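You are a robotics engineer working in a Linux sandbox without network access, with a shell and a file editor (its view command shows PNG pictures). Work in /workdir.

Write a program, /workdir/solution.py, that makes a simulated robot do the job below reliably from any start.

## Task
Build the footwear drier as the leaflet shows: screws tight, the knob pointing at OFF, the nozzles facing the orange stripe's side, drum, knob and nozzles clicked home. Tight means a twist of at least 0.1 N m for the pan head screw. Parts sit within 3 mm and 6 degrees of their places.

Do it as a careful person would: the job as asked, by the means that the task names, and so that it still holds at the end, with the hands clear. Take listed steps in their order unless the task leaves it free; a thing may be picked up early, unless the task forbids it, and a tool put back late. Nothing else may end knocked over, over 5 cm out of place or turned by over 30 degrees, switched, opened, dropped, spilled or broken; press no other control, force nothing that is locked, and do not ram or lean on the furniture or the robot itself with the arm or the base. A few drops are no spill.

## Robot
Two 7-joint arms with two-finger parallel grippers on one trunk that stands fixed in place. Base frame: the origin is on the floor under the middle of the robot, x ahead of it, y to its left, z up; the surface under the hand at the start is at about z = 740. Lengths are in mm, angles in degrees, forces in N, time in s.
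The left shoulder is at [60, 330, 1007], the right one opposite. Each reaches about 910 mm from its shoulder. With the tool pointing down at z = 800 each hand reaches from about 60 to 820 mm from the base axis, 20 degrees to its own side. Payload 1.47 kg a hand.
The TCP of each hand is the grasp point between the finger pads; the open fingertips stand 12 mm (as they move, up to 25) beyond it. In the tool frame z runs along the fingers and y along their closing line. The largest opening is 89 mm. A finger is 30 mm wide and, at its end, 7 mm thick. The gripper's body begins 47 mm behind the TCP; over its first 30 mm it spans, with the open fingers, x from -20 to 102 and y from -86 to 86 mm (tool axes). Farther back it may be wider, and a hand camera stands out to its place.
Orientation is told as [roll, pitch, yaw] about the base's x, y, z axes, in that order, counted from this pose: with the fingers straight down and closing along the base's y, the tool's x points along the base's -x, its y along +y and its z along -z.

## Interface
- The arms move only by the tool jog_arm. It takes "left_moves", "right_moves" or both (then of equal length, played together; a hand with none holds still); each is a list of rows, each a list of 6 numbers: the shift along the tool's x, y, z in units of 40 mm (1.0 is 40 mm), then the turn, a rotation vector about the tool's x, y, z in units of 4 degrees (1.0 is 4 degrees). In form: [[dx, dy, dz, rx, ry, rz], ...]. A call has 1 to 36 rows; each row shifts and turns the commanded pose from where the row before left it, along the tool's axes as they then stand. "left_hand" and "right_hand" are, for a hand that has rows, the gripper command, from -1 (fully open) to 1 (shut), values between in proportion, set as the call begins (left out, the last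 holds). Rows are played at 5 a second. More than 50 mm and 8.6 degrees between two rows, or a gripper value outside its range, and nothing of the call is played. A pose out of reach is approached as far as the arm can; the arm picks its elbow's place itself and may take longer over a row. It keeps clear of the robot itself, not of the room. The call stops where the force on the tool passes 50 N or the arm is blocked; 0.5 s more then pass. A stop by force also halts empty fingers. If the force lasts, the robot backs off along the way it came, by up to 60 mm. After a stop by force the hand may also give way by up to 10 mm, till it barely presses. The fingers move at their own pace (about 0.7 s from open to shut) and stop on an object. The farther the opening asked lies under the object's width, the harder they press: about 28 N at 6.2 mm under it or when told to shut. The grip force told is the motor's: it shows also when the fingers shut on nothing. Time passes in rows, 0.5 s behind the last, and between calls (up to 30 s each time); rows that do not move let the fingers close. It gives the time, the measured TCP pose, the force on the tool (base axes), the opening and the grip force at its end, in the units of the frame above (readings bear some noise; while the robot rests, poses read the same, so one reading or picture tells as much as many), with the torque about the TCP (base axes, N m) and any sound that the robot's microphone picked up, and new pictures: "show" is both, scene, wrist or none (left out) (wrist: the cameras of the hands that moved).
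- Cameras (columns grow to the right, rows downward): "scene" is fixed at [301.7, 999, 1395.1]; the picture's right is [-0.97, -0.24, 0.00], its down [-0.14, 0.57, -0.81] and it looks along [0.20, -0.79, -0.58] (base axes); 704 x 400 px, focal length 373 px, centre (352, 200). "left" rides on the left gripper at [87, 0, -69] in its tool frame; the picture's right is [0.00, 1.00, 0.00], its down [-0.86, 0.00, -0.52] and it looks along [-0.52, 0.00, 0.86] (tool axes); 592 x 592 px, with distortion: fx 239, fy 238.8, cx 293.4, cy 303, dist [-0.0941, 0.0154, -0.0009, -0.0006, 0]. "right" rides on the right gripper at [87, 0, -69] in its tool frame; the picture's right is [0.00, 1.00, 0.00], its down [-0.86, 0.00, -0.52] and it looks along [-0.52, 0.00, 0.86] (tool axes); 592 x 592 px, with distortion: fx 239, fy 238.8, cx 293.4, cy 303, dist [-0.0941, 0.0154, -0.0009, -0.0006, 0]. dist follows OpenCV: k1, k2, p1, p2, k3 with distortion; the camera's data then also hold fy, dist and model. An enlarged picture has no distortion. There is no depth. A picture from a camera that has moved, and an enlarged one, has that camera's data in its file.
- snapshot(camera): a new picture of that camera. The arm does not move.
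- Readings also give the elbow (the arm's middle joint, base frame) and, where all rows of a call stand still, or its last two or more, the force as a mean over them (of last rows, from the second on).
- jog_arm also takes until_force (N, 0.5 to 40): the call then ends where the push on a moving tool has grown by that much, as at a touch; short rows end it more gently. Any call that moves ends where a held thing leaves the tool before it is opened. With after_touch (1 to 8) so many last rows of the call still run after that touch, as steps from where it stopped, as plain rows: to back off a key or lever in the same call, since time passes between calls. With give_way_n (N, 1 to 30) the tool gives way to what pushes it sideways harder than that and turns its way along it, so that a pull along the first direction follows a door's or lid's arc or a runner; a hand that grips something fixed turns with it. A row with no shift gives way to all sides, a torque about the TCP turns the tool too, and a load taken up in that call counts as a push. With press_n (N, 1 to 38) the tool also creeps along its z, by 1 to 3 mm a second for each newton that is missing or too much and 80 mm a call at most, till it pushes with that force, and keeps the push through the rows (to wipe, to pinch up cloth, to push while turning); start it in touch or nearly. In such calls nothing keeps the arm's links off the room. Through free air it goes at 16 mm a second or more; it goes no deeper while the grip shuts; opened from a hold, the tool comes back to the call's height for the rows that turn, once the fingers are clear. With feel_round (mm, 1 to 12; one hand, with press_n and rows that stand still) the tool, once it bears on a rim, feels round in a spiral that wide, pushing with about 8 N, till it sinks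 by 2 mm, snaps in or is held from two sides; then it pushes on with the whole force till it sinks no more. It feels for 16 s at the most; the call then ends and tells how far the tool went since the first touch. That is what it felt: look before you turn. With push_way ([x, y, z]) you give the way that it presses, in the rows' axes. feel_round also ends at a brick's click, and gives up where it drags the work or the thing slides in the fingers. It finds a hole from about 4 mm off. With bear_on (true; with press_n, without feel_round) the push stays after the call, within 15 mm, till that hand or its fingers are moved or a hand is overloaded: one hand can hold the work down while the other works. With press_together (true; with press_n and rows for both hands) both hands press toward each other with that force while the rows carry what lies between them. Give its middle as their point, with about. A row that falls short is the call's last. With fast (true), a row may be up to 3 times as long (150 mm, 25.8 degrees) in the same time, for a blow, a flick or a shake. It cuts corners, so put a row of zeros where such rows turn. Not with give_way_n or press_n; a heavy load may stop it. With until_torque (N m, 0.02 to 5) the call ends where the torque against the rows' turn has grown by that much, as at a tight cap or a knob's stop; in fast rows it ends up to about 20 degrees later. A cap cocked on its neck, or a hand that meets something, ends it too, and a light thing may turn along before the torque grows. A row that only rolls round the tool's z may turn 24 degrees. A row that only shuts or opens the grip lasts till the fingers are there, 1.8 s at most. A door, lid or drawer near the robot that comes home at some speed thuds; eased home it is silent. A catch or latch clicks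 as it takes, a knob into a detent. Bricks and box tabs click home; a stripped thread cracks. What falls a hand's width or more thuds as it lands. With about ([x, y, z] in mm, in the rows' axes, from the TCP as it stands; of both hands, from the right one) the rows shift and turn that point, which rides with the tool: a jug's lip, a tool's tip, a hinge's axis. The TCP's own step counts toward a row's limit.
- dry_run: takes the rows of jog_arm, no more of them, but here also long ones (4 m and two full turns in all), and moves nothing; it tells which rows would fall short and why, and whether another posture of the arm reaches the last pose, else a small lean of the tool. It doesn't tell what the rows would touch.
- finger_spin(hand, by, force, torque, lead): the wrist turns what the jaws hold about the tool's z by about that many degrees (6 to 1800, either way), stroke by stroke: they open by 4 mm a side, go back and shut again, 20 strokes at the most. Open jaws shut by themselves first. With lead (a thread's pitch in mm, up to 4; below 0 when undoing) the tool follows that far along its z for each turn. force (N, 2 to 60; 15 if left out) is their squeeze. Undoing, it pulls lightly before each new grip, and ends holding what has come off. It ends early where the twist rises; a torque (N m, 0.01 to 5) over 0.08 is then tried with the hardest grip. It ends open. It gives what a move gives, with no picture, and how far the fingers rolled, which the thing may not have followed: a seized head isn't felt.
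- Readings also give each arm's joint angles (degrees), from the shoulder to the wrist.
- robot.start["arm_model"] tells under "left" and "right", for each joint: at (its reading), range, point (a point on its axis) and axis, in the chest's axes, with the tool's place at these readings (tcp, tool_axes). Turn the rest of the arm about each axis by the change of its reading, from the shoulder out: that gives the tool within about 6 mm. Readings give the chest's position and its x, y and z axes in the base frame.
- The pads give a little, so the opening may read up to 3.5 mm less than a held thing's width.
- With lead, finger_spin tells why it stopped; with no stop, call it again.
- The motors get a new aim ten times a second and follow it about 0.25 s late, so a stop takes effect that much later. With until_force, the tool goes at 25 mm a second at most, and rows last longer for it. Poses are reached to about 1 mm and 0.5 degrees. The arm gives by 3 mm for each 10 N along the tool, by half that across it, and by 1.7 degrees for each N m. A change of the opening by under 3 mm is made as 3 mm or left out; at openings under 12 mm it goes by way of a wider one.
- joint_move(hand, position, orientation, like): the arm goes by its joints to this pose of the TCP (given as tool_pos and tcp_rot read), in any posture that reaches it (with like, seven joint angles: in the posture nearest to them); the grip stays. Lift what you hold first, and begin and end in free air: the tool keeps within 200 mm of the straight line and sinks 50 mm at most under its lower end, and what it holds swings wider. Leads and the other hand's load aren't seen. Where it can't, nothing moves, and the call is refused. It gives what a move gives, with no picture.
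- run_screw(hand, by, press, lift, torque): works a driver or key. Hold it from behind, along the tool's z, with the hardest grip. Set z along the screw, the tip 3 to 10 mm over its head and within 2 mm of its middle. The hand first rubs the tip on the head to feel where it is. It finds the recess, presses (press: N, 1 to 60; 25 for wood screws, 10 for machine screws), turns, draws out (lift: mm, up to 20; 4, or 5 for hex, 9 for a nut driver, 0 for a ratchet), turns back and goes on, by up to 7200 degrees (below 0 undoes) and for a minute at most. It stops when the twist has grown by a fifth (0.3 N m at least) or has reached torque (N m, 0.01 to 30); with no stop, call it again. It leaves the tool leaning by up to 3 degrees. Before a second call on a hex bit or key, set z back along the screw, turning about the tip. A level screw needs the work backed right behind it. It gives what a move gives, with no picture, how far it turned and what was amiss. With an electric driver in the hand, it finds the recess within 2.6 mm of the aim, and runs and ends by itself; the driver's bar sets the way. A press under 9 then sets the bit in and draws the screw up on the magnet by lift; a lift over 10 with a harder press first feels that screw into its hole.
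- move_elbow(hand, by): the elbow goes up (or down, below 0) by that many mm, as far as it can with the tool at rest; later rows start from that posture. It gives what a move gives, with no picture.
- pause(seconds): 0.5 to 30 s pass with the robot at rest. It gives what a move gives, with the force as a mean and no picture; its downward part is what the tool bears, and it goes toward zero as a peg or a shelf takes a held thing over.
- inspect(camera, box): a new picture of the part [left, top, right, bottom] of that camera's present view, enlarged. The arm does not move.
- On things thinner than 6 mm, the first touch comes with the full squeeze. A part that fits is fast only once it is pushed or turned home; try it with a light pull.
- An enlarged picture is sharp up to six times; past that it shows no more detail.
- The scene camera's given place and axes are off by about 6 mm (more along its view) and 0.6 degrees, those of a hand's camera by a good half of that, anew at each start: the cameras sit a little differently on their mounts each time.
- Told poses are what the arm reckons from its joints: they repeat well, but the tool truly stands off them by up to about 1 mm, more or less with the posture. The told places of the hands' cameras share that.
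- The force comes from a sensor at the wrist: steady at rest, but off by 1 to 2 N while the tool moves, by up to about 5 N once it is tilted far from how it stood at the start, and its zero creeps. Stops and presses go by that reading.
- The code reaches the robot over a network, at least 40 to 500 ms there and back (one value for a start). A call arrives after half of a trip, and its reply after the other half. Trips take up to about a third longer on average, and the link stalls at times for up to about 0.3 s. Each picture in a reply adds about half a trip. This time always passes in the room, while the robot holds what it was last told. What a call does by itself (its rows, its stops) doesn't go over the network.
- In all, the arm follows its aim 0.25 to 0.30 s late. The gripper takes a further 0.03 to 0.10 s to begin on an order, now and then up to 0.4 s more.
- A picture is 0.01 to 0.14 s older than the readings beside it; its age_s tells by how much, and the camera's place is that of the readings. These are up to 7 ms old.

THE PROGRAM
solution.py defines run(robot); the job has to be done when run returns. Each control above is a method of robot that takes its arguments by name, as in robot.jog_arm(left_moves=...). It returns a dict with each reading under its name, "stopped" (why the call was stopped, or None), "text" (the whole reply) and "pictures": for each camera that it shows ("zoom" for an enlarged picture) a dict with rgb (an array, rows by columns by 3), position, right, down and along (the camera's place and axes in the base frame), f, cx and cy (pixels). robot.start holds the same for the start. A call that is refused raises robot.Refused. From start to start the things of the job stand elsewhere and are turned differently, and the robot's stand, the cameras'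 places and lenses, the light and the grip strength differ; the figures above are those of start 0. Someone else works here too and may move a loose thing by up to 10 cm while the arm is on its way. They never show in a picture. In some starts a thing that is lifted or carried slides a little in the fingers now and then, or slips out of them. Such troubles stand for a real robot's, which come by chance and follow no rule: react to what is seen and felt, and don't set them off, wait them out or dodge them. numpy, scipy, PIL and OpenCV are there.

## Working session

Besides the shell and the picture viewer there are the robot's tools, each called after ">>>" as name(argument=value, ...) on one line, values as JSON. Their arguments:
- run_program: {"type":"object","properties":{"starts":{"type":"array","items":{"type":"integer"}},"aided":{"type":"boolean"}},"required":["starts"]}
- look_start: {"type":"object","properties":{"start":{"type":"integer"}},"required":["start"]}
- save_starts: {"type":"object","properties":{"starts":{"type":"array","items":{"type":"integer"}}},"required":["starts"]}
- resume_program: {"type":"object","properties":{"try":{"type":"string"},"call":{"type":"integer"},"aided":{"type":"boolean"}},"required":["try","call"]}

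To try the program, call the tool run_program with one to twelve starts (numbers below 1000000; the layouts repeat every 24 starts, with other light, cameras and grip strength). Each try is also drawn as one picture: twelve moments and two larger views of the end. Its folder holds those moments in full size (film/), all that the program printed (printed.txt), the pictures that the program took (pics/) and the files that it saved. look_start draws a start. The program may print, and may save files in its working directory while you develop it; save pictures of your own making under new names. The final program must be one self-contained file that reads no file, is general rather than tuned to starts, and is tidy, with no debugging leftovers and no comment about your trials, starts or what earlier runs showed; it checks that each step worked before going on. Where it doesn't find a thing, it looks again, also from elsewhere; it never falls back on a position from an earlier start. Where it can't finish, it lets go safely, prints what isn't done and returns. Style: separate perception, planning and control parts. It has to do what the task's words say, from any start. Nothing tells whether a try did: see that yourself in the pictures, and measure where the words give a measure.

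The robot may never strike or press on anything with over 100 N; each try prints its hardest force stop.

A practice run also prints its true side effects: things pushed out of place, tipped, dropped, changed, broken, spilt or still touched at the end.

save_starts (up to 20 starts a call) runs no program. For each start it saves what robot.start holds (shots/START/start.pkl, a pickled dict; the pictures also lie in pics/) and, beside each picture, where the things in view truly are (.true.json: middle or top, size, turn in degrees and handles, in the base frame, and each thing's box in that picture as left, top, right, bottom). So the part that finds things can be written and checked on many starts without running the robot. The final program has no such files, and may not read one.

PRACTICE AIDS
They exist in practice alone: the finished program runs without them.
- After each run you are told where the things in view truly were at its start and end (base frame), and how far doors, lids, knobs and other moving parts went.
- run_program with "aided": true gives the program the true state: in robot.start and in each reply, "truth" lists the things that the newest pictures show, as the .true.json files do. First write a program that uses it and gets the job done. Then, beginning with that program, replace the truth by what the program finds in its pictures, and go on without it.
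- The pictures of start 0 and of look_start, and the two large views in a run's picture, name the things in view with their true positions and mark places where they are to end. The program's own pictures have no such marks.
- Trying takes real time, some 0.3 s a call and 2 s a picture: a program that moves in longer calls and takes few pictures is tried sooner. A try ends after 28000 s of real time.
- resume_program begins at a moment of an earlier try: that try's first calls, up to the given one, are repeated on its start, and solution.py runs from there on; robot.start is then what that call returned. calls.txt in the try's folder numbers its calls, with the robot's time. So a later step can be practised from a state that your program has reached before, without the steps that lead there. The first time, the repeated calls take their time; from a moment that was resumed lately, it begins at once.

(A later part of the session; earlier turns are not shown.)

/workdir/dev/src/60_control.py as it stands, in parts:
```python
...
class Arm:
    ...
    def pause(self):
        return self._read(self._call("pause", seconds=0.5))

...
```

View /tmp/v.png

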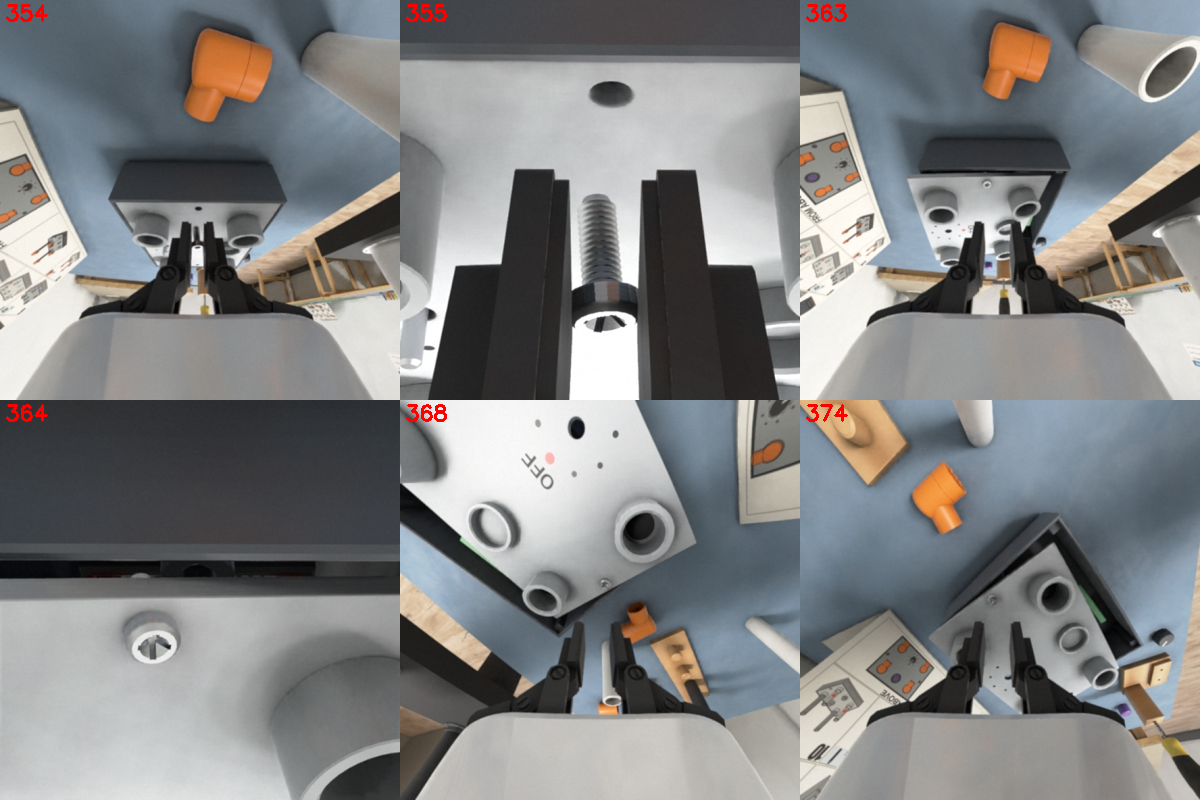

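```bash
cd /workdir && cat dev/src/30_fit.py
```

```text
# ======================================================================================================
# PERCEPTION
# ======================================================================================================

class View:
    """A picture with its camera's pose, and the bodies (the hand) that screen parts of it."""

    def __init__(self, picture, pose, screens=()):
        self.rgb = np.ascontiguousarray(picture["rgb"], np.uint8)
        self.pose, self.screens = pose, list(screens)
        self.focal = float(picture["f"]), float(picture.get("fy", picture["f"]))
        self.middle = float(picture["cx"]), float(picture["cy"])
        self.lens = [float(term) for term in picture.get("dist", ())]
        self.size = self.rgb.shape[1::-1]
        self.labels = None

    @property
    def eye(self):
        return self.pose[:3, 3]

    def depth(self, points):
        return (points - self.eye) @ self.pose[:3, 2]

    def _image_of(self, points, precision):
        """Columns, rows and depths of points."""
        back = inv(self.pose).astype(precision)
        x, y, depth = back[:3, :3] @ points.reshape(-1, 3).astype(precision, copy=False).T + back[:3, 3:]
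        scale = 1 / np.maximum(depth, 1e-3)
        x, y = np.clip(x * scale, -4, 4), np.clip(y * scale, -4, 4)
        if any(self.lens):
            k1, k2, p1, p2, k3 = self.lens
            r2 = x * x + y * y
            radial = 1 + r2 * (k1 + r2 * (k2 + r2 * k3)) + 2 * p2 * x + 2 * p1 * y
            x, y = x * radial + p2 * r2, y * radial + p1 * r2
        return x * self.focal[0] + self.middle[0], y * self.focal[1] + self.middle[1], depth

    def _within(self, columns, rows, depths, border):
        return ((columns > border) & (columns < self.size[0] - 1 - border) & (depths > 20)
                & (rows > border) & (rows < self.size[1] - 1 - border))

    def project(self, points):
        return np.stack(self._image_of(points, float)[:2], -1).reshape(points.shape[:-1] + (2,))

    def frames(self, points, border=3):
        return self._within(*self._image_of(points, np.float32), border).reshape(points.shape[:-1])

    def sample(self, image, points):
        """The image's values where the points show; zero outside the picture."""
        columns, rows, depths = self._image_of(points, np.float32)
        inside = self._within(columns, rows, depths, 0)
        index = ((rows + 0.5).astype(np.int32) * self.size[0] + (columns + 0.5).astype(np.int32)) * inside
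        values = image.reshape((-1,) + image.shape[2:])[index]
        values[~inside] = 0
        return values.reshape(points.shape[:-1] + image.shape[2:])

    def sees(self, points, bodies=()):
        """Which points lie in the picture and are hidden neither by the bodies nor by the hands."""
        seen = self.frames(points)
        for body in (*self.screens, *bodies):
            if seen.any():
                seen[seen] = ~body.hides(self.eye, points[seen])
        return seen


class EdgeProbe:
    """The picture's contrast across each visible edge point of a body, within reach (mm) of that point."""

    SAMPLES = 20
    MOST_POINTS = 900

    def __init__(self, body, view, others, reach):
        points, directions = body.shape.outline(carry(inv(body.pose), view.eye))
        seen = np.flatnonzero(view.frames(carry(body.pose, points)))
        seen = seen[::1 + len(seen) // (2 * self.MOST_POINTS)]
        seen = seen[view.sees(carry(body.pose, points[seen]), [body, *others])]
        world, ways = carry(body.pose, points[seen]), directions[seen] @ body.pose[:3, :3].T
        scale = view.focal[0] / np.maximum(view.depth(world), 1)
        along = view.project(world + 0.1 * ways) - view.project(world)
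        usable = norm(along, axis=1) > 0.03 * scale
        self.view, self.points, self.scale = view, points[seen][usable], scale[usable]
        self.pixels, along = view.project(world[usable]), unit(along[usable])
        self.across = along[:, ::-1] * (1, -1)
        self.step = np.maximum(0.7, reach * self.scale / self.SAMPLES)
        self.contrast = self._contrast(along) if len(self.points) else np.zeros((0, 2 * self.SAMPLES + 1))
        c = self.contrast
        self.peaks = np.zeros_like(c)
        self.peaks[:, 1:-1] = ((c[:, 1:-1] > c[:, :-2]) & (c[:, 1:-1] >= c[:, 2:])) * c[:, 1:-1] ** 2 / (
            c[:, 1:-1] ** 2 + 6.0 ** 2)
        ticks = np.arange(-self.SAMPLES, self.SAMPLES + 1.0) + np.zeros_like(c)
        ticks[:, 1:-1] += np.clip((c[:, :-2] - c[:, 2:]) / np.minimum(
            2 * (c[:, :-2] - 2 * c[:, 1:-1] + c[:, 2:]), -1e-6), -0.5, 0.5)
        self.places = ticks * (self.step / self.scale)[:, None]

    def _contrast(self, along):
        ticks = np.arange(-self.SAMPLES - 1, self.SAMPLES + 2)
        line = self.pixels[:, None] + (self.step[:, None] * ticks)[..., None] * self.across[:, None]
        low, high = np.maximum(line.min((0, 1)) - 5, 0).astype(int), (line.max((0, 1)) + 6).astype(int)
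        image = self.view.rgb[low[1]:high[1], low[0]:high[0]].astype(np.float32)
        image = cv2.GaussianBlur(image, (0, 0), max(0.6, 0.5 * np.median(self.step)))
        colours = 0
        for side in (-1.5, 0, 1.5):
            at = (line + side * along[:, None] - low).astype(np.float32)
            colours = colours + cv2.remap(image, at[..., 0], at[..., 1], cv2.INTER_LINEAR,
                                          borderMode=cv2.BORDER_REPLICATE) / 3
        return norm(colours[:, 2:] - colours[:, :-2], axis=2) / np.sqrt(np.maximum(self.step, 1))[:, None]

    def offsets(self, pose):
        """How far (mm) each point has moved across its edge when the body stands at this pose."""
        moved = self.view.project(carry(pose, self.points)) - self.pixels
        return (moved * self.across).sum(1) / self.scale

    def slopes(self, pose, pivot):
        """The change of the offsets with a twist of the body about the pivot."""
        world = carry(pose, self.points)
        here = self.view.project(world)
        slope = np.stack([((self.view.project(world + 0.1 * axis) - here) * self.across).sum(1)
                          for axis in np.eye(3)], 1) * 10 / self.scale[:, None]
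        return np.c_[slope, np.radians(np.cross(world - pivot, slope))]

    def match(self, pose, width):
        """For each point the distance to the likeliest edge, and the trust in that edge."""
        misses = self.places - self.offsets(pose)[:, None]
        width = np.maximum(width, 0.9 / self.scale)[:, None]
        trust = self.peaks * np.exp(-0.5 * (misses / width) ** 2)
        best = np.arange(len(trust)), trust.argmax(1)
        return misses[best], trust[best]

    def scores(self, offsets, width):
        """For rows of offsets: how well the moved points lie on edges, summed over the points."""
        spread = np.maximum(width * self.scale / self.step, 1.0)[:, None]
        near = self.peaks.copy()
        for ticks in range(1, 7):
            fade = np.exp(-0.5 * (ticks / spread) ** 2)
            near[:, ticks:] = np.maximum(near[:, ticks:], self.peaks[:, :-ticks] * fade)
            near[:, :-ticks] = np.maximum(near[:, :-ticks], self.peaks[:, ticks:] * fade)
        ticks = np.clip(np.rint(offsets * self.scale / self.step) + self.SAMPLES, 0, 2 * self.SAMPLES).astype(int)
        return near[np.arange(len(near)), ticks].sum(1)


GUESSES = np.vstack([np.zeros(6), np.random.default_rng(0).normal(size=(1500, 6))])


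def fit(body, views, leeway, others=(), axes=np.eye(3), pivot=None, blur=0.3):
    """Moves the body so that its edges lie on those in the pictures.

    The leeway tells how far it may be off in shift and turn, along the given axes through the pivot; the blur,
    how truly the shape is drawn (mm). Returns the new pose and the share of its edges that the pictures bear out.
    """
    pivot = body.centre if pivot is None else pivot
    leeway = np.asarray(leeway, float)
    basis = np.kron(np.eye(2), axes) * leeway
    stray = max(*leeway[:3], np.radians(leeway[3:].max()) * body.shape.radius)
    state, pose = np.zeros(6), body.pose
    for reach, widths in ((max(2.5 * stray, 2.0), np.geomspace(max(stray / 3, 0.6), 0.6, 3)), (2.0, (0.5, 0.4, 0.3))):
        probes = [EdgeProbe(Body(body.shape, pose), view, others, reach) for view in views]
        probes = [probe for probe in probes if len(probe.points)]
        count = sum(len(probe.points) for probe in probes)
        if count < 12:
            return body.pose, 0.0
        slopes = [probe.slopes(pose, pivot + basis[:3] @ state) @ basis for probe in probes]
        if pose is body.pose:
            scores = sum(probe.scores(GUESSES @ slope.T, widths[0]) for probe, slope in zip(probes, slopes))
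            state = GUESSES[np.argmax(scores / count - 0.004 * (GUESSES ** 2).sum(1))].copy()
        slopes = np.vstack(slopes)
        for width in np.repeat(widths, 3):
            pose = about(pivot, pose_of(basis @ state)) @ body.pose
            misses, trust = np.hstack([probe.match(pose, width) for probe in probes])
            weighted = slopes.T * trust * min(1.0, 25 / count) / blur ** 2
            state += np.linalg.solve(weighted @ slopes + np.eye(6), weighted @ misses - state)
        pose = about(pivot, pose_of(basis @ state)) @ body.pose
    return pose, float(np.hstack([probe.match(pose, 0.35)[1] for probe in probes]).mean())


def fit_mount(views, mount, opening):
    """Corrects a camera's place on the hand, and its views, by where they show the wide open fingers."""
    in_hand = [copy.copy(view) for view in views]
    for view in in_hand:
        view.pose, view.screens = mount, []
    fingers = fit(Body(finger_outline(opening), np.eye(4)), in_hand, (4, 4, 4, 0.01, 0.01, 0.01), blur=0.15)[0]
    for view in views:
        view.pose = view.pose @ inv(mount) @ inv(fingers) @ mount
    return inv(fingers) @ mount


def fit_tilt(bodies, views, pivot):
    """The turn of a camera, about a point in its own frame, that makes its views of standing bodies agree."""
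    leeway = np.r_[np.tile((6, 6, 1.0, 1e-3, 1e-3, 2), len(bodies)), 0.4, 0.4, 0.4]
    state, cameras = np.zeros(len(leeway)), [view.pose for view in views]
    poses = [body.pose for body in bodies]
    for reach, widths in ((6.0, (2.5, 1.5, 1.0)), (3.0, (1.0, 0.7, 0.5))):
        probes = [(index, EdgeProbe(Body(body.shape, poses[index]), view, (), reach))
                  for index, body in enumerate(bodies) for view in views]
        slopes = np.vstack([np.c_[np.kron(np.eye(len(bodies))[index], probe.slopes(poses[index], bodies[index].centre)),
                                  -probe.slopes(poses[index], carry(probe.view.pose, pivot))[:, 3:]
                                  @ probe.view.pose[:3, :3]] for index, probe in probes]) * leeway
        for width in np.repeat(widths, 3):
            misses, trust = np.hstack([probe.match(poses[index], width) for index, probe in probes])
            weighted = slopes.T * trust * 200 / max(len(trust), 200) / 0.4 ** 2
            state += np.linalg.solve(weighted @ slopes + np.eye(len(state)), weighted @ misses - state)
            twists = (state * leeway)[:-3].reshape(-1, 6)
            poses = [about(body.centre, pose_of(twist)) @ body.pose for body, twist in zip(bodies, twists)]
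            tilt = about(pivot, pose_of(np.r_[0, 0, 0, (state * leeway)[-3:]]))
            for view, camera in zip(views, cameras):
                view.pose = camera @ tilt
    return tilt
```

```bash
cd /workdir && cat dev/src/35_search.py; cat dev/load.py; sed -n '408,416p' runs/028_start0/calls.txt; sed -n '18,25p' runs/028_start2/calls.txt
```

```text
# Each colour's hues, as the logarithms of red to green and of blue to green, counted from the table's own.
HUES = {"table": [(0, 0), (-0.06, 0.05)], "grey": [(0.09, -0.06), (0.15, -0.15)],
        "blue": [(-0.2, 0.2), (-0.35, 0.33)], "purple": [(0.22, 0.22), (0.38, 0.42)],
        "red": [(0.5, -0.12), (0.9, -0.15)], "green": [(-0.08, -0.26), (-0.3, -0.42)],
        "yellow": [(0.19, -0.6), (0.27, -1.0), (0.33, -1.6)], "wood": [(0.33, -0.42), (0.42, -0.55)],
        "orange": [(0.58, -0.72), (0.66, -0.95), (0.9, -1.4)]}
COLOURS = [*HUES, "dark", "pale", "shade", "beyond"]


def is_one_of(labels, colours):
    wanted = sum(1 << COLOURS.index(colour) for colour in set(colours))
    return (np.uint16(wanted) >> labels) & 1 > 0


def hues_of(view):
    """For each pixel its hue and the logarithm of its brightness."""
    logs = np.log(cv2.GaussianBlur(view.rgb.astype(np.float32), (0, 0), 0.7) + 8)
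    return logs[..., ::2] - logs[..., 1:2], logs.mean(2)


def table_hue(views):
    """The commonest hue on the middle of the table."""
    points = box(np.arange(450, 780, 8), np.arange(-300, 700, 8), (TABLE,))
    hues = np.vstack([view.sample(hues_of(view)[0], points[view.sees(points)]) for view in views])
    centre = np.median(hues, axis=0)
    return np.median(hues[norm(hues - centre, axis=1) < 0.06], axis=0)


def label_colours(view, table):
    """Gives each pixel a colour. Greys are graded by their brightness against the table's."""
    hues, light = hues_of(view)
    owners = np.array([index for index, group in enumerate(HUES.values()) for _ in group], np.uint8)
    known = np.vstack(list(HUES.values())) + table
    labels = owners[(hues @ (2 * known.T) - (known ** 2).sum(1)).argmax(2)]
    bare = is_one_of(labels, ["table"])
    light = light - (np.percentile(light[bare], 60) if bare.mean() > 0.05 else np.log(150))
    level = np.clip(100 * light + 170, 0, 255).astype(np.uint8)
    speck = bare & (cv2.absdiff(level, cv2.medianBlur(level, 2 * int(view.focal[0] / 32) + 1)) > 11)
    labels[speck] = COLOURS.index("grey")
    grey, bare = is_one_of(labels, ["grey"]), bare & ~speck
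    labels[grey & (light > 0.1)] = COLOURS.index("pale")
    labels[bare & (light < -0.35)] = COLOURS.index("shade")
    labels[(grey & (light < -0.4)) | (bare & (light < -0.9))] = COLOURS.index("dark")
    view.labels = labels


def covered(view, *clouds):
    """The pixels within the outlines of clouds of points."""
    mask = np.zeros(view.rgb.shape[:2], np.uint8)
    for points in clouds:
        points = points[view.depth(points) > 0.3 * norm(points - view.eye, axis=1)]
        if len(points) > 2:
            cv2.fillConvexPoly(mask, cv2.convexHull(np.rint(view.project(points)).astype(np.int32)), 1)
    return mask


def silhouette(body, view):
    return covered(view, *(carry(body.pose, solid.frame_points) for solid in body.shape.solids))


def grown(mask, pixels):
    return cv2.dilate(mask, np.ones((2 * pixels + 1,) * 2, np.uint8)) > 0


def explained(view, things):
    """The pixels that the hand, the known things and their shadows, or the room beyond the table account for."""
    mask = is_one_of(view.labels, ["beyond"])
    for screen in view.screens:
        mask |= grown(silhouette(screen, view), 2)
    for thing in things:
        shown = silhouette(thing, view)
        left, top, width, height = cv2.boundingRect(shown)
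        part = np.s_[max(top - 9, 0):top + height + 9, max(left - 9, 0):left + width + 9]
        shown, labels = shown[part], view.labels[part]
        mask[part] |= grown(shown, 2) & is_one_of(labels, thing.kind.colours + thing.kind.also)
        mask[part] |= grown(shown, 2) & grown(1 - shown, 2) & is_one_of(labels, ("grey", "pale", "wood"))
        mask[part] |= grown(shown, 5) & grown(1 - shown, 2) & is_one_of(labels, ["dark"])
        mask[part] |= grown(shown, 8) & is_one_of(labels, ["shade"])
    return mask


class Search:
    """Looks for one kind of thing among the known ones, by how well its skin falls on pixels of its colours."""

    def __init__(self, kind, views, known):
        self.kind, self.views, self.known = kind, views, known
        self.labelled = [view for view in views if view.labels is not None]
        free = [~explained(view, known) for view in self.labelled]
        self.skin = self._worth(kind.colours, free)
        self.marks = kind.marks and self._worth(kind.marks[1].split(), free)

    def _worth(self, colours, free):
        """For each view, what each pixel says for the thing (real part), and that it was seen (imaginary part)."""
        maps = [np.where(is_one_of(view.labels, colours), 1.0, np.where(is_one_of(view.labels, ["table"]), -1, -0.3))
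                for view in self.labelled]
        return [(cv2.GaussianBlur(worth * mask, (0, 0), 0.8) + 1j * (0.5 + 0.5 * mask)).astype(np.complex64)
                for worth, mask in zip(maps, free)]

    def _mean(self, maps, points):
        total, points = np.zeros(len(points), complex), points.astype(np.float32)
        middles = points[:, :8].mean(1)
        for view, worth in zip(self.labelled, maps):
            near = np.flatnonzero(view.frames(middles, -60))
            total[near] += view.sample(worth, points[near]).mean(1)
        return total.real / (total.imag + 0.2)

    def score(self, poses, detail):
        """From -1 (bare table) to 1 for each pose, judged by so many points. Its colours must end round about."""
        skin = self.kind.shape.skin[:detail]
        score = self._mean(self.skin, carry_all(poses, skin))
        if self.marks:
            score = 0.6 * score + 0.4 * self._mean(self.marks, carry_all(poses, self.kind.marks[0]))
        if self.kind is EASEL:
            return score
        spokes = skin[::3] - self.kind.heart
        around = self._mean(self.skin, carry_all(poses, self.kind.heart + 1.4 * spokes + 8 * unit(spokes)))
        return score - np.maximum(around - 0.2, 0)

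    def _likely(self, hearts, most):
        """The places that show its colours best, within a ring that does not. A screw must be a speck on its own."""
        worth = self._mean(self.skin, hearts[:, None])
        hearts, worth = hearts[worth > 0.1], worth[worth > 0.1]
        ring = hearts[:, None] + lathe((1.5 * self.kind.shape.radius, 0), sides=16)
        ring = self._mean(self.skin, ring.reshape(-1, 1, 3)).reshape(-1, 16)
        contrast = worth - np.maximum(ring.max(1) if self.kind is SCREW else ring.mean(1), -0.3)
        best = np.argsort(-contrast)[:most]
        return hearts[best[(contrast[best] > 0.15) | (self.kind is not SCREW)]]

    def _resting(self, spots):
        """Poses at rest on the table, or on a deck of a known thing, at the spots that show its colours."""
        floors = [spots]
        for thing in self.known:
            for deck in thing.kind.decks:
                raised = spots + (thing.pose[2, 3] + deck - TABLE) * Z
                floors.append(raised[thing.depth_of(raised - 3 * Z) > -3])
                floors[0] = floors[0][thing.depth_of(floors[0] + 3 * Z) < 2.5]
        floors, rests = np.vstack(floors), self.kind.rests
        heights = np.round(carry_all(rests, self.kind.heart[None])[:, 0, 2])
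        return np.vstack([shifted(rests[heights == height], self._likely(floors + height * Z, 30000 // len(rests)) - height * Z)
                          for height in np.unique(heights)])

    def _tumbled(self, spots, step):
        """Poses in any orientation, at the places in space that show its colours."""
        hearts = np.vstack([spots + height * Z for height in np.arange(step, 130, step)])
        turns = np.tile(np.eye(4), (2400 // max(len(self.kind.spins), 5), 1, 1))
        turns[:, :3, :3] = Rotation.random(len(turns), 0).as_matrix()
        return shifted(turns @ shift(*-self.kind.heart), self._likely(hearts, 60))

    def _climb(self, poses, step, tumbled):
        """Moves each pose uphill in ever smaller steps."""
        ways = np.eye(6) if tumbled else np.eye(6)[[0, 1, 5]]
        for size in (0.7, 0.7, 0.5, 0.5, 0.35, 0.35, 0.25, 0.15):
            twists = np.vstack([np.zeros(6), ways, -ways]) * size * (step, step, step, 10, 10, 10)
            hearts = carry_all(poses, self.kind.heart[None])[:, 0]
            trials = np.array([pose_of(twist) for twist in twists]) @ moved(poses, -hearts)[:, None]
            trials = moved(trials, hearts[:, None])
            scores = self.score(trials.reshape(-1, 4, 4), 200).reshape(len(poses), -1)
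            poses = trials[np.arange(len(poses)), scores.argmax(1)]
        return poses, scores.max(1)

    def _distinct(self, poses, scores, most):
        """The best poses that differ from each other in place or in turn."""
        kept = []
        for _ in range(most):
            if len(poses):
                kept.append(poses[scores.argmax()])
                hearts = carry_all(np.r_[kept[-1:], poses], self.kind.heart[None])[:, 0]
                alike = np.einsum("sij,nij->ns", (kept[-1] @ self.kind.spins)[:, :3, :3], poses[:, :3, :3]).max(1)
                apart = norm((hearts[1:] - hearts[0]) / (0.4 * self.kind.shape.radius, 0.4 * self.kind.shape.radius, 6), axis=1)
                other = (apart > 1) | (alike < 2.85)
                poses, scores = poses[other], (scores - 0.04 * (apart < 3))[other]
        return np.array(kept)

    def _fits_in(self, pose):
        skin = carry(pose, self.kind.shape.skin[:300])
        upper = skin[skin[:, 2] > skin[:, 2].mean()]
        return skin[:, 2].min() > TABLE - 4 and all(np.mean(thing.depth_of(upper) > 2) < 0.1 for thing in self.known)

    def refine(self, pose, slip, tumbled):
        """Fits the edges, starting from a pose that may be off by slip (mm). Returns a pose and its merit (0 to 1)."""
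        spin = np.degrees(slip / self.kind.shape.radius)
        leeway = (slip, slip, slip, spin, spin, spin) if tumbled else (slip, slip, 0.3, 0.01, 0.01, spin)
        pose, support = fit(Body(self.kind.shape, pose), self.views, leeway, self.known)
        return pose, 0.35 * self.score(pose[None], 200)[0] + 0.65 * support

    def best(self, region, tumbled=False):
        """The likeliest pose within the region (a test of points on the table) and its merit."""
        step = max(2.5, self.kind.shape.radius / 6)
        spots = box(np.arange(250, 940 + self.kind.shape.radius, step), np.arange(-600, 1000, step), (TABLE,))
        spots = spots[region(spots)]
        poses = self._tumbled(spots, step) if tumbled else self._resting(spots)
        if not len(poses):
            return np.eye(4), 0.0
        poses, scores = self._climb(self._distinct(poses, self.score(poses, 50), 20), step, tumbled)
        possible = region(carry_all(poses, self.kind.heart[None])[:, 0]) & [self._fits_in(pose) for pose in poses]
        slack, most = (0.4, 14) if self.kind is SCREW else (0.2, 6)
        keep = possible & (scores > scores.max(where=possible, initial=0) - slack)
        results = [self.refine(pose, max(1.5, step / 4), tumbled)
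                   for pose in self._distinct(poses[keep], scores[keep], most)]
        return max(results + [(np.eye(4), 0.0)], key=lambda result: result[1] - 0.04 * (result[0][2, 2] < 0.9))


def table_outline(views):
    """The corners of the table top, seen from above."""
    xs, ys = np.arange(150, 1400, 6), np.arange(-800, 1300, 6)
    points = box(xs, ys, (TABLE,))
    bare = sum(view.sample(is_one_of(view.labels, ["table", "shade"]), points) for view in views) > 0
    bare = cv2.morphologyEx(bare.reshape(len(xs), -1).astype(np.uint8), cv2.MORPH_OPEN, np.ones((9, 9), np.uint8))
    _, parts, sizes, _ = cv2.connectedComponentsWithStats(bare)
    large = 1 + np.flatnonzero(sizes[1:, 4] > 0.1 * sizes[1:, 4].max())
    return cv2.boxPoints(cv2.minAreaRect(points[np.isin(parts.ravel(), large), :2].astype(np.float32)))
import os
os.environ['OPENBLAS_NUM_THREADS']='1'
import glob,pickle,sys,time
def source(upto='99'):
    return [f for f in sorted(glob.glob('/workdir/dev/src/*.py')) if os.path.basename(f)[:2]<=upto]
def load(g,upto='99'):
    for f in source(upto): exec(compile(open(f).read(),f,'exec'),g)
def survey(n):
    import cv2
    d=pickle.load(open(f'/workdir/data/survey{n}.pkl','rb'))
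    for v in d['views']+d['fingers']: v['rgb']=cv2.imdecode(v['rgb'],1)
    T={}
    for t in d['truth']: T[(t['name'],round(t['centre'][0]/8),round(t['centre'][1]/8))]=t
    d['truth']=list(T.values())
    return d
def r1(x,n=1):
    import numpy as np
    return np.round(np.asarray(x,float),n).tolist()
def overlay(view,bodies,colour=(255,0,0),scale=1,img=None,others=()):
    import cv2,numpy as np
    if img is None: img=cv2.resize(view.rgb,None,fx=scale,fy=scale,interpolation=cv2.INTER_CUBIC)
    for b in bodies:
        e=np.linalg.inv(b.pose)@np.r_[view.eye,1]
        p,_=b.shape.outline(e[:3]); w=p@b.pose[:3,:3].T+b.pose[:3,3]
        w=w[view.sees(w,[b,*others])]
        for u,v in (view.project(w)+.5)*scale-.5: cv2.circle(img,(int(round(u*4)),int(round(v*4))),3,colour,-1,cv2.LINE_AA,2)
    return img
def save(ims,cols,name='/tmp/v.png'):
    import numpy as np
    from PIL import Image
    ims=list(ims)
    while len(ims)%cols: ims.append(np.zeros_like(ims[0]))
    Image.fromarray(np.vstack([np.hstack(ims[i:i+cols]) for i in range(0,len(ims),cols)])).save(name)
408 703.1 s inspect
409 711.2 s jog_arm
410 712.2 s jog_arm
411 713.1 s jog_arm
412 718.2 s jog_arm
413 722.6 s jog_arm
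414 723.5 s jog_arm
415 724.4 s jog_arm
416 729.5 s jog_arm
18 42.2 s jog_arm
19 43.6 s pause
20 44.0 s snapshot
21 48.3 s jog_arm
22 49.5 s jog_arm
23 50.5 s jog_arm
24 57.0 s jog_arm
25 58.5 s move_elbow
```

```bash
cd /workdir && cat > solution.py <<'E'
import numpy as np
from scipy.spatial.transform import Rotation
def run(robot):
    def show(tag, r):
        s = robot.snapshot(camera='left'); s2 = robot.snapshot(camera='scene')
        T = {t['name']: (np.round(t['centre'], 1).tolist(), t.get('tilt'), t['yaw']) for t in s.get('truth', []) + s2.get('truth', []) if t['name'] == 'socket plate' or (t['name'] == 'pan head screw' and t['centre'][2] > 770)}
        print(tag, r.get('time_s'), r['left_tool_pos'], r['left_opening'], r['left_wrist_force'], r.get('heard'), T)
    r = robot.start; show('start', r)
    R = Rotation.from_euler('xyz', r['left_tcp_rot'], degrees=True).as_matrix() @ np.diag([-1., 1, -1])
    up = list(R[2] / 40)
    r = robot.jog_arm(left_moves=[[0] * 6] * 3, left_hand=1 - 2 * 20 / 88.8); show('open', r)
    for d in (5, 5, 10, 20, 30):
        r = robot.jog_arm(left_moves=[[u * d for u in up] + [0, 0, 0]]); show('up %d' % d, r)
    r = robot.pause(seconds=3); show('pause', r)
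E
```

```text
(no output)
```

>>> resume_program(try="028_start2", call=358, aided=true)

```text
start 2: the program ran to its end; ended at 717 s after 23 calls; force stops 0; side effects: none; picture: runs/029_start2/film.png
truly, at the start (base frame, mm): drier case middle [641.0, 339.0, 769.0], turned 105.0 degrees; blower motor middle [441.0, 350.0, 755.0], turned 57.0 degrees; clockwork timer middle [555.0, 552.0, 771.0], turned -161.0 degrees; air filter middle [537.0, 166.0, 760.0], turned 6.0 degrees; heater block middle [468.0, 18.0, 760.0], turned -88.0 degrees; heater block middle [505.0, 72.0, 760.0], turned -31.0 degrees; socket plate middle [688.0, 599.0, 755.0], turned 90.0 degrees; scent pod middle [510.0, 756.0, 752.0], turned 61.0 degrees; long pipe middle [673.0, -132.0, 830.0], turned -87.0 degrees; long pipe middle [670.0, -68.0, 830.0], turned -87.0 degrees; short pipe middle [810.0, 32.0, 790.0], turned -131.0 degrees; short pipe middle [568.0, 113.0, 790.0], turned -23.0 degrees; blower drum middle [469.0, 238.0, 748.0], turned 52.0 degrees; pan head screw middle [574.0, 720.0, 744.0], turned -44.0 degrees; pan head screw middle [505.0, 521.0, 744.0], turned -85.0 degrees; timer knob middle [417.0, 501.0, 748.0], turned -33.0 degrees
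truly, at the end (base frame, mm): drier case middle [596.0, 338.0, 769.0], turned 106.0 degrees; clockwork timer middle [642.0, 351.0, 779.0], turned -164.0 degrees; socket plate middle [596.0, 337.0, 807.0], turned 106.0 degrees; scent pod middle [510.0, 756.0, 752.0], turned 61.0 degrees; short pipe middle [810.0, 32.0, 790.0], turned -131.0 degrees; short pipe middle [568.0, 113.0, 790.0], turned -23.0 degrees; pan head screw middle [574.0, 720.0, 744.0], turned -44.0 degrees; pan head screw middle [622.0, 245.0, 798.0], turned -129.0 degrees; timer knob middle [417.0, 501.0, 748.0], turned -33.0 degrees; air nozzle middle [632.0, 149.0, 755.0], turned 69.0 degrees; air nozzle middle [580.0, -36.0, 755.0], turned -65.0 degrees; air nozzle middle [470.0, -70.0, 755.0], turned -131.0 degrees; air nozzle middle [516.0, -176.0, 755.0], turned 117.0 degrees; pipe stand middle [669.0, -36.0, 756.0], turned -87.0 degrees; drier leaflet middle [916.0, 413.0, 873.0], turned -96.0 degrees; cross screwdriver middle [484.0, 641.0, 854.0], turned -100.0 degrees
start 695.6 [625.4, 227.1, 828.9] 10.5 [0.6, -0.3, 0.0] None {'socket plate': ([596.0, 337.0, 807.0], 0, 106.0), 'pan head screw': ([621.0, 246.0, 803.0], 4, -97.0)}
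open 698.5 [625.4, 226.7, 828.8] 20.5 [0.8, -0.4, 0.0] None {'socket plate': ([596.0, 337.0, 807.0], 0, 106.0), 'pan head screw': ([622.0, 245.0, 798.0], 0, -129.0)}
up 5 700.7 [625.1, 226.9, 833.4] 20.5 [0.3, -0.2, 0.3] None {'socket plate': ([596.0, 337.0, 807.0], 0, 106.0), 'pan head screw': ([622.0, 245.0, 798.0], 0, -129.0)}
up 5 703.0 [624.9, 227.0, 838.6] 20.5 [0.6, -0.1, 0.3] None {'socket plate': ([596.0, 337.0, 807.0], 0, 106.0), 'pan head screw': ([622.0, 245.0, 798.0], 0, -129.0)}
up 10 705.3 [625.2, 227.3, 848.2] 20.5 [0.8, -0.1, -0.3] None {'socket plate': ([596.0, 337.0, 807.0], 0, 106.0), 'pan head screw': ([622.0, 245.0, 798.0], 0, -129.0)}
up 20 707.7 [625.3, 227.7, 868.6] 20.5 [0.6, 0.1, 0.4] None {'socket plate': ([596.0, 337.0, 807.0], 0, 106.0), 'pan head screw': ([622.0, 245.0, 798.0], 0, -129.0)}
up 30 710.8 [625.3, 227.5, 897.6] 20.5 [0.7, -0.4, 0.2] None {'socket plate': ([596.0, 337.0, 807.0], 0, 106.0), 'pan head screw': ([622.0, 245.0, 798.0], 0, -129.0)}
pause 715.8 [625.3, 227.5, 897.7] 20.5 [0.6, -0.4, 0.3] None {'socket plate': ([596.0, 337.0, 807.0], 0, 106.0), 'pan head screw': ([622.0, 245.0, 798.0], 0, -129.0)}
```

```bash
cd /workdir && cat > solution.py <<'E'
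import numpy as np
from scipy.spatial.transform import Rotation
def run(robot):
    def show(tag, r):
        s = robot.snapshot(camera='left')
        T = {t['name']: (np.round(t['centre'], 1).tolist(), t.get('tilt'), t['yaw']) for t in s.get('truth', []) if t['name'] == 'socket plate' or (t['name'] == 'pan head screw' and t['centre'][2] > 770)}
        print(tag, r.get('time_s'), r['left_tool_pos'], r['left_opening'], r['left_wrist_force'], r.get('heard'), T)
    r = robot.start
    R = Rotation.from_euler('xyz', r['left_tcp_rot'], degrees=True).as_matrix() @ np.diag([-1., 1, -1])
    up = list(R[2] / 40)
    r = robot.jog_arm(left_moves=[[0] * 6] * 3, left_hand=1 - 2 * 20 / 88.8); print(r['time_s'], r['left_opening'], r['left_wrist_force'])
    r = robot.jog_arm(left_moves=[[u * 5 for u in up] + [0, 0, 0]] * 2); print(r['time_s'], r['left_opening'], r['left_wrist_force'])
    r = robot.jog_arm(left_moves=[[u * 30 for u in up] + [0, 0, 0]] * 2); print(r['time_s'], r['left_opening'], r['left_wrist_force'])
    r = robot.pause(seconds=0.5); show('pause', r)
E
ls runs/028_start2/film
```

```text
00_0s.png
01_57s.png
02_116s.png
03_209s.png
04_324s.png
05_503s.png
06_767s.png
07_956s.png
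08_1198s.png
09_1482s.png
10_1824s.png
11_2193s.png
```

>>> resume_program(try="028_start2", call=358, aided=true)

```text
start 2: the program ran to its end; ended at 702 s after 5 calls; force stops 0; side effects: none; picture: runs/030_start2/film.png
truly, at the start (base frame, mm): drier case middle [641.0, 339.0, 769.0], turned 105.0 degrees; blower motor middle [441.0, 350.0, 755.0], turned 57.0 degrees; clockwork timer middle [555.0, 552.0, 771.0], turned -161.0 degrees; air filter middle [537.0, 166.0, 760.0], turned 6.0 degrees; heater block middle [468.0, 18.0, 760.0], turned -88.0 degrees; heater block middle [505.0, 72.0, 760.0], turned -31.0 degrees; socket plate middle [688.0, 599.0, 755.0], turned 90.0 degrees; scent pod middle [510.0, 756.0, 752.0], turned 61.0 degrees; long pipe middle [673.0, -132.0, 830.0], turned -87.0 degrees; long pipe middle [670.0, -68.0, 830.0], turned -87.0 degrees; short pipe middle [810.0, 32.0, 790.0], turned -131.0 degrees; short pipe middle [568.0, 113.0, 790.0], turned -23.0 degrees; blower drum middle [469.0, 238.0, 748.0], turned 52.0 degrees; pan head screw middle [574.0, 720.0, 744.0], turned -44.0 degrees; pan head screw middle [505.0, 521.0, 744.0], turned -85.0 degrees; timer knob middle [417.0, 501.0, 748.0], turned -33.0 degrees
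truly, at the end (base frame, mm): drier case middle [597.0, 338.0, 769.0], turned 105.0 degrees; air filter middle [539.0, 322.0, 768.0], turned -75.0 degrees; socket plate middle [619.0, 344.0, 822.0], turned 97.0 degrees; scent pod middle [510.0, 756.0, 752.0], turned 61.0 degrees; short pipe middle [810.0, 32.0, 790.0], turned -131.0 degrees; short pipe middle [568.0, 113.0, 790.0], turned -23.0 degrees; pan head screw middle [574.0, 720.0, 744.0], turned -44.0 degrees; pan head screw middle [632.0, 250.0, 800.0], turned -83.0 degrees; timer knob middle [417.0, 501.0, 748.0], turned -33.0 degrees; air nozzle middle [632.0, 149.0, 755.0], turned 69.0 degrees; air nozzle middle [580.0, -36.0, 755.0], turned -65.0 degrees; air nozzle middle [470.0, -70.0, 755.0], turned -131.0 degrees; air nozzle middle [516.0, -176.0, 755.0], turned 117.0 degrees; pipe stand middle [669.0, -36.0, 756.0], turned -87.0 degrees; drier leaflet middle [916.0, 413.0, 873.0], turned -96.0 degrees; cross screwdriver middle [484.0, 641.0, 854.0], turned -100.0 degrees
697.4 20.5 [0.2, -0.3, 0.6]
698.7 20.5 [0.3, 0.0, 0.2]
700.1 20.5 [0.4, -0.3, -0.5]
pause 701.5 [625.3, 227.3, 898.1] 20.5 [0.5, -0.4, 0.2] None {'socket plate': ([619.0, 344.0, 822.0], 11, 97.0), 'pan head screw': ([632.0, 250.0, 800.0], 11, -83.0)}
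```

```bash
cd /workdir && cat dev/src/10_geometry.py | sed -n '95,285p'
```

```text
    """Distance and angle between two poses."""
    twist = twist_of(inv(a) @ b)
    return norm(twist[:3]), norm(twist[3:])


def angle_between(a, b):
    return np.degrees(np.arccos(np.clip(unit(a) @ unit(b), -1, 1)))


def swing(a, b):
    """The smallest turn that takes direction a to direction b."""
    axis = np.cross(a, b)
    if norm(axis) < 1e-9:
        axis = np.cross(a, X if abs(unit(a)[0]) < 0.9 else Y)
    return turn(axis, angle_between(a, b))


def heading(direction):
    return np.degrees(np.arctan2(direction[1], direction[0]))


def bearing(degrees):
    return np.array([np.cos(np.radians(degrees)), np.sin(np.radians(degrees)), 0.0])


def wrap(degrees):
    return (degrees + 180) % 360 - 180


def lathe(*profile, at=(0, 0), sides=32):
    """Corners of a round body about an upright axis, from (radius, height) pairs."""
    ring = np.array([bearing(360 * k / sides) for k in range(sides)])
    return np.vstack([ring * radius + (*at, height) for radius, height in profile])


def slab(*profile, at=(0, 0)):
    """Corners of an oblong body, from (length, width, height) triples."""
    ring = np.array([(1, 1, 0), (-1, 1, 0), (-1, -1, 0), (1, -1, 0)]) / 2
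    return np.vstack([ring * (length, width, 0) + (*at, height) for length, width, height in profile])


def along_lines(starts, ends, spacing):
    """Points spread over straight lines, and the index of each point's line."""
    counts = np.maximum(1, np.round(norm(ends - starts, axis=1) / spacing)).astype(int)
    line = np.repeat(np.arange(len(starts)), counts)
    share = (np.arange(counts.sum()) - (np.cumsum(counts) - counts)[line] + 0.5) / counts[line]
    return starts[line] + share[:, None] * (ends - starts)[line], line


class Solid:
    """A convex body, which may have a convex cavity. Sharp ones show their creases."""

    def __init__(self, corners, cavity=None, sharp=True):
        self.hull = ConvexHull(corners)
        self.corners = corners[self.hull.vertices]
        self.planes = np.unique(np.round(self.hull.equations, 5), axis=0)
        self.sharp = sharp
        self.cavity = None if cavity is None else Solid(cavity)
        self.centre = (corners.min(0) + corners.max(0)) / 2
        self.radius = norm(corners - self.centre, axis=1).max()

    def distance(self, points):
        """How far points lie outside the body (a lower bound); below zero inside."""
        outside = (points @ self.planes[:, :3].T + self.planes[:, 3]).max(1)
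        return outside if self.cavity is None else np.maximum(outside, -self.cavity.distance(points))

    def _crossing(self, eye, points, grown):
        """The stretch of each ray from the eye (0) to a point (1) that lies within the convex hull."""
        first = self.planes[:, :3] @ eye + self.planes[:, 3] - grown
        slope = (points - eye) @ self.planes[:, :3].T
        slope[np.abs(slope) < 1e-9] = 1e-9
        at = -first / slope
        return np.where(slope < 0, at, 0).max(1), np.where(slope > 0, at, 9).min(1)

    def hides(self, eye, points, slack):
        """Which points the body hides from the eye; the last stretch (slack) of each ray does not count."""
        rays = points - eye
        lengths = norm(rays, axis=1)
        nearest = np.clip(rays @ (self.centre - eye) / lengths ** 2, 0, 1)
        close = np.flatnonzero(norm(eye + nearest[:, None] * rays - self.centre, axis=1) < self.radius)
        hidden = np.zeros(len(points), bool)
        if len(close):
            enter, leave = self._crossing(eye, points[close], -0.2)
            leave = np.minimum(leave, 1 - slack / lengths[close])
            hit = enter < leave
            if self.cavity is not None:
                free_from, free_to = self.cavity._crossing(eye, points[close], 0.2)
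                hit &= (enter < free_from) | (leave > free_to)
            hidden[close] = hit
        return hidden

    def edges(self, spacing):
        """Rows of: a point on an edge, the edge's direction, and the normals of the two faces that meet there."""
        hull = self.hull
        face, corner = np.nonzero(hull.neighbors > np.arange(len(hull.neighbors))[:, None])
        one, other = hull.equations[face, :3], hull.equations[hull.neighbors[face, corner], :3]
        starts = hull.points[hull.simplices[face, (corner + 1) % 3]]
        ends = hull.points[hull.simplices[face, (corner + 2) % 3]]
        real = (one * other).sum(1) < 0.99999
        points, line = along_lines(starts[real], ends[real], spacing)
        return np.c_[points, unit(ends - starts)[real][line], one[real][line], other[real][line]]

    def frame_points(self):
        return np.vstack([self.corners, self.edges(25)[:, :3]])

    def skin(self, spacing):
        """Points spread evenly over the surface."""
        pieces = []
        for a, b, c in self.hull.points[self.hull.simplices]:
            count = int(np.ceil(2 * max(norm(b - a), norm(c - a), norm(c - b)) / spacing))
            i, j = np.nonzero(np.add.outer(np.arange(count + 1), np.arange(count + 1)) <= count)
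            pieces.append(a + np.outer(i / count, b - a) + np.outer(j / count, c - a))
        points = np.vstack(pieces)
        points = points[np.unique(np.round(points / spacing), axis=0, return_index=True)[1]]
        if self.cavity is not None:
            points = np.vstack([points, self.cavity.skin(spacing)])
            points = points[self.distance(points) < 0.05]
        return points


class Shape:
    """Solids that make up one thing, with the closed lines (rims, marks) that show on them."""

    def __init__(self, solids, lines=(), spacing=2.0):
        self.solids, self.spacing = solids, spacing
        self.corners = np.vstack([solid.corners for solid in solids] or lines)
        self.centre = (self.corners.min(0) + self.corners.max(0)) / 2
        self.radius = norm(self.corners - self.centre, axis=1).max()
        edges = [solid.edges(spacing) for solid in solids]
        creases = [solid.sharp & ((e[:, 6:9] * e[:, 9:]).sum(1) < 0.9) for solid, e in zip(solids, edges)]
        for loop in lines:
            ends = np.roll(loop, -1, axis=0)
            points, line = along_lines(loop, ends, spacing)
            edges.append(np.c_[points, unit(ends - loop)[line], np.zeros((len(points), 6))])
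            creases.append(np.ones(len(points), bool))
        self.edges, self.creases = np.vstack(edges), np.concatenate(creases)

    def skin(self):
        points = np.vstack([solid.skin(1.5 * self.spacing) for solid in self.solids])
        return np.random.default_rng(0).permutation(points[self.distance(points) > -0.3])

    def distance(self, points):
        return np.min([solid.distance(points) for solid in self.solids], axis=0)

    def outline(self, eye):
        """Points and directions of the edges that face the eye: creases and the silhouette."""
        toward = eye - self.edges[:, :3]
        one, other = (toward * self.edges[:, 6:9]).sum(1) >= 0, (toward * self.edges[:, 9:]).sum(1) >= 0
        shown = (one != other) | (self.creases & one)
        return self.edges[shown, :3], self.edges[shown, 3:6]


class Body:
    """A shape at a pose."""

    def __init__(self, shape, pose):
        self.shape, self.pose = shape, pose

    @property
    def centre(self):
        return carry(self.pose, self.shape.centre)

    def skin(self):
        return carry(self.pose, self.shape.skin)

    def depth_of(self, points):
        """How deep the points lie in the body; below zero outside."""
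        local = carry(inv(self.pose), points)
        depth = self.shape.radius - norm(local - self.shape.centre, axis=1)
        near = depth > -20
        depth[near] = -self.shape.distance(local[near])
        return depth

    def hides(self, eye, points, slack=1.5):
        back = inv(self.pose)
        eye, points = carry(back, eye), carry(back, points)
        rays = points - eye
        nearest = np.clip(rays @ (self.shape.centre - eye) / (rays * rays).sum(1), 0, 1)
        hidden = np.zeros(len(points), bool)
        close = np.flatnonzero(norm(eye + nearest[:, None] * rays - self.shape.centre, axis=1) < self.shape.radius)
        for solid in self.shape.solids:
            if not len(close):
                break
            hit = solid.hides(eye, points[close], slack)
            hidden[close[hit]] = True
            close = close[~hit]
        return hidden
```

```bash
cd /workdir && sed -n '1,75p' dev/src/20_models.py; cat dev/edit.py dev/build.sh
```

```text
# ---- The shapes. Each has its origin under its middle; the drier's front (the orange stripe) is toward -y. ----

TABLE = 740.0                                   # height of the table top
FLOOR, LEDGE = 8.0, 52.0                        # heights of the case's floor and of the posts that bear the plate
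SOCKETS = [(x, y) for y in (50, -50) for x in (-70, 70)]
SCREW_HOLES = [(-96, 0), (96, 0)]
HOLSTER = (28, 33)                              # the hole in the jig's post, in which the screwdriver stands


def box(xs, ys, zs):
    return np.array(list(itertools.product(xs, ys, zs)), float)


def tube(outer, inner, low, high, at=(0, 0)):
    return Solid(lathe((outer, low), (outer, high), at=at), lathe((inner, low - 1), (inner, high + 1), at=at))


def block(length, width, low, high, at=(0, 0), bevel=0.0):
    top = [(length - 2 * bevel, width - 2 * bevel, high)] if bevel else []
    return Solid(slab((length, width, low), (length, width, high - bevel), *top, at=at))


def peg(radius, low, high, at=(0, 0), bevel=0.0):
    top = [(radius - bevel, high)] if bevel else []
    return Solid(lathe((radius, low), (radius, high - bevel), *top, at=at))


def case_shape():
    pockets = [(23.2, 51.2, 22, (-58, 0)), (23.2, 51.2, 22, (58, 0)), (41.2, 41.2, 17, (0, -48)),
               (71.2, 9.2, 22.5, (0, 60))]
    solids = [Solid(slab((220, 170, 0), (220, 170, 59)), slab((212, 162, FLOOR), (212, 162, 60))),
              tube(22, 18.6, FLOOR, 15.5, (0, 12))]
    lines = [slab((214.5, 164.5, 59)), lathe((19.8, 15.5), at=(0, 12))]
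    for length, width, top, at in pockets:
        solids.append(Solid(slab((length + 6, width + 6, FLOOR), (length + 6, width + 6, top), at=at),
                            slab((length, width, 0), (length, width, 60), at=at)))
        lines.append(slab((length + 2.4, width + 2.4, top), at=at))
    for at in SCREW_HOLES:
        solids.append(tube(7.5, 3.2, FLOOR, LEDGE, at))
        lines.append(lathe((3.2, LEDGE), at=at))
    solids += [block(9, 9, FLOOR, LEDGE, (x, y)) for x in (-101.5, 101.5) for y in (-76.5, 76.5)]
    return Shape(solids, lines)


def plate_shape():
    solids = [block(211, 161, 0, 6), tube(19, 15.6, 6, 14.7, (0, 45))]
    lines = [lathe((16.8, 14.7), at=(0, 45)), lathe((5, 6), at=(0, -48)), lathe((3, 6), at=(0, -25))]
    for at in SOCKETS:
        solids.append(tube(18.5, 13.4, 6, 30, at))
        lines.append(lathe((14.8, 30), at=at))
    return Shape(solids, lines + [lathe((3.5, 6), at=at) for at in SCREW_HOLES])


def pipe_shape(length):
    wall = Solid(lathe((12, 0), (13, 1), (13, length - 1), (12, length)), lathe((10, -1), (10, length + 1)))
    return Shape([wall], [lathe((10, 0)), lathe((10, length))])


SPOUT = shift(z=28) @ turn(X, 79)


def nozzle_shape():
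    shoulder = [(10.4 + 6.1 * np.cos(a), 38.6 + 6.1 * np.sin(a)) for a in np.radians([0, 20, 40, 60, 75])]
    cap = Solid(lathe((16.5, 0), *shoulder, (7.4, 45.8), (1, 46.2)), lathe((13.4, -1), (13.4, 14)))
    spout = Solid(carry(SPOUT, lathe((12.5, 0), (13.4, 34.5))), carry(SPOUT, lathe((11, 24), (11, 36))))
    return Shape([cap, spout], [lathe((16.5, 13.8)), lathe((13.9, 0)), carry(SPOUT, lathe((11, 34.5)))], 1.5)


def drum_shape():
    cup = Solid(lathe((26, 0), (26, 17)), lathe((21, 2.7), (21, 18)))
    return Shape([cup, peg(7, 2.7, 17)], [lathe((21, 17))], 1.5)


def heater_shape():
    fins = Solid(slab((22, 37, 0), (22, 37, 39)), sharp=False)
def edit(p,*pairs):
    p=p if '/' in p else __import__('glob').glob('/workdir/dev/src/'+p+'*')[0]
    s=open(p).read()
    for a,b in pairs:
        assert s.count(a)==1,(s.count(a),a); s=s.replace(a,b)
    open(p,'w').write(s)
def cut(p,start,end,new):
    p=p if '/' in p else __import__('glob').glob('/workdir/dev/src/'+p+'*')[0]
    s=open(p).read(); assert s.count(start)==1,(s.count(start),start); a=s.index(start); b=s.index(end,a+1) if end else len(s)
    open(p,'w').write(s[:a]+new+s[b:])
#!/bin/bash
# build.sh [extra files]: concatenates the sources (and development hooks) into solution.py
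cd /workdir; cat dev/src/*.py "$@" > solution.py; python3 -m py_compile solution.py && wc -l solution.py
```

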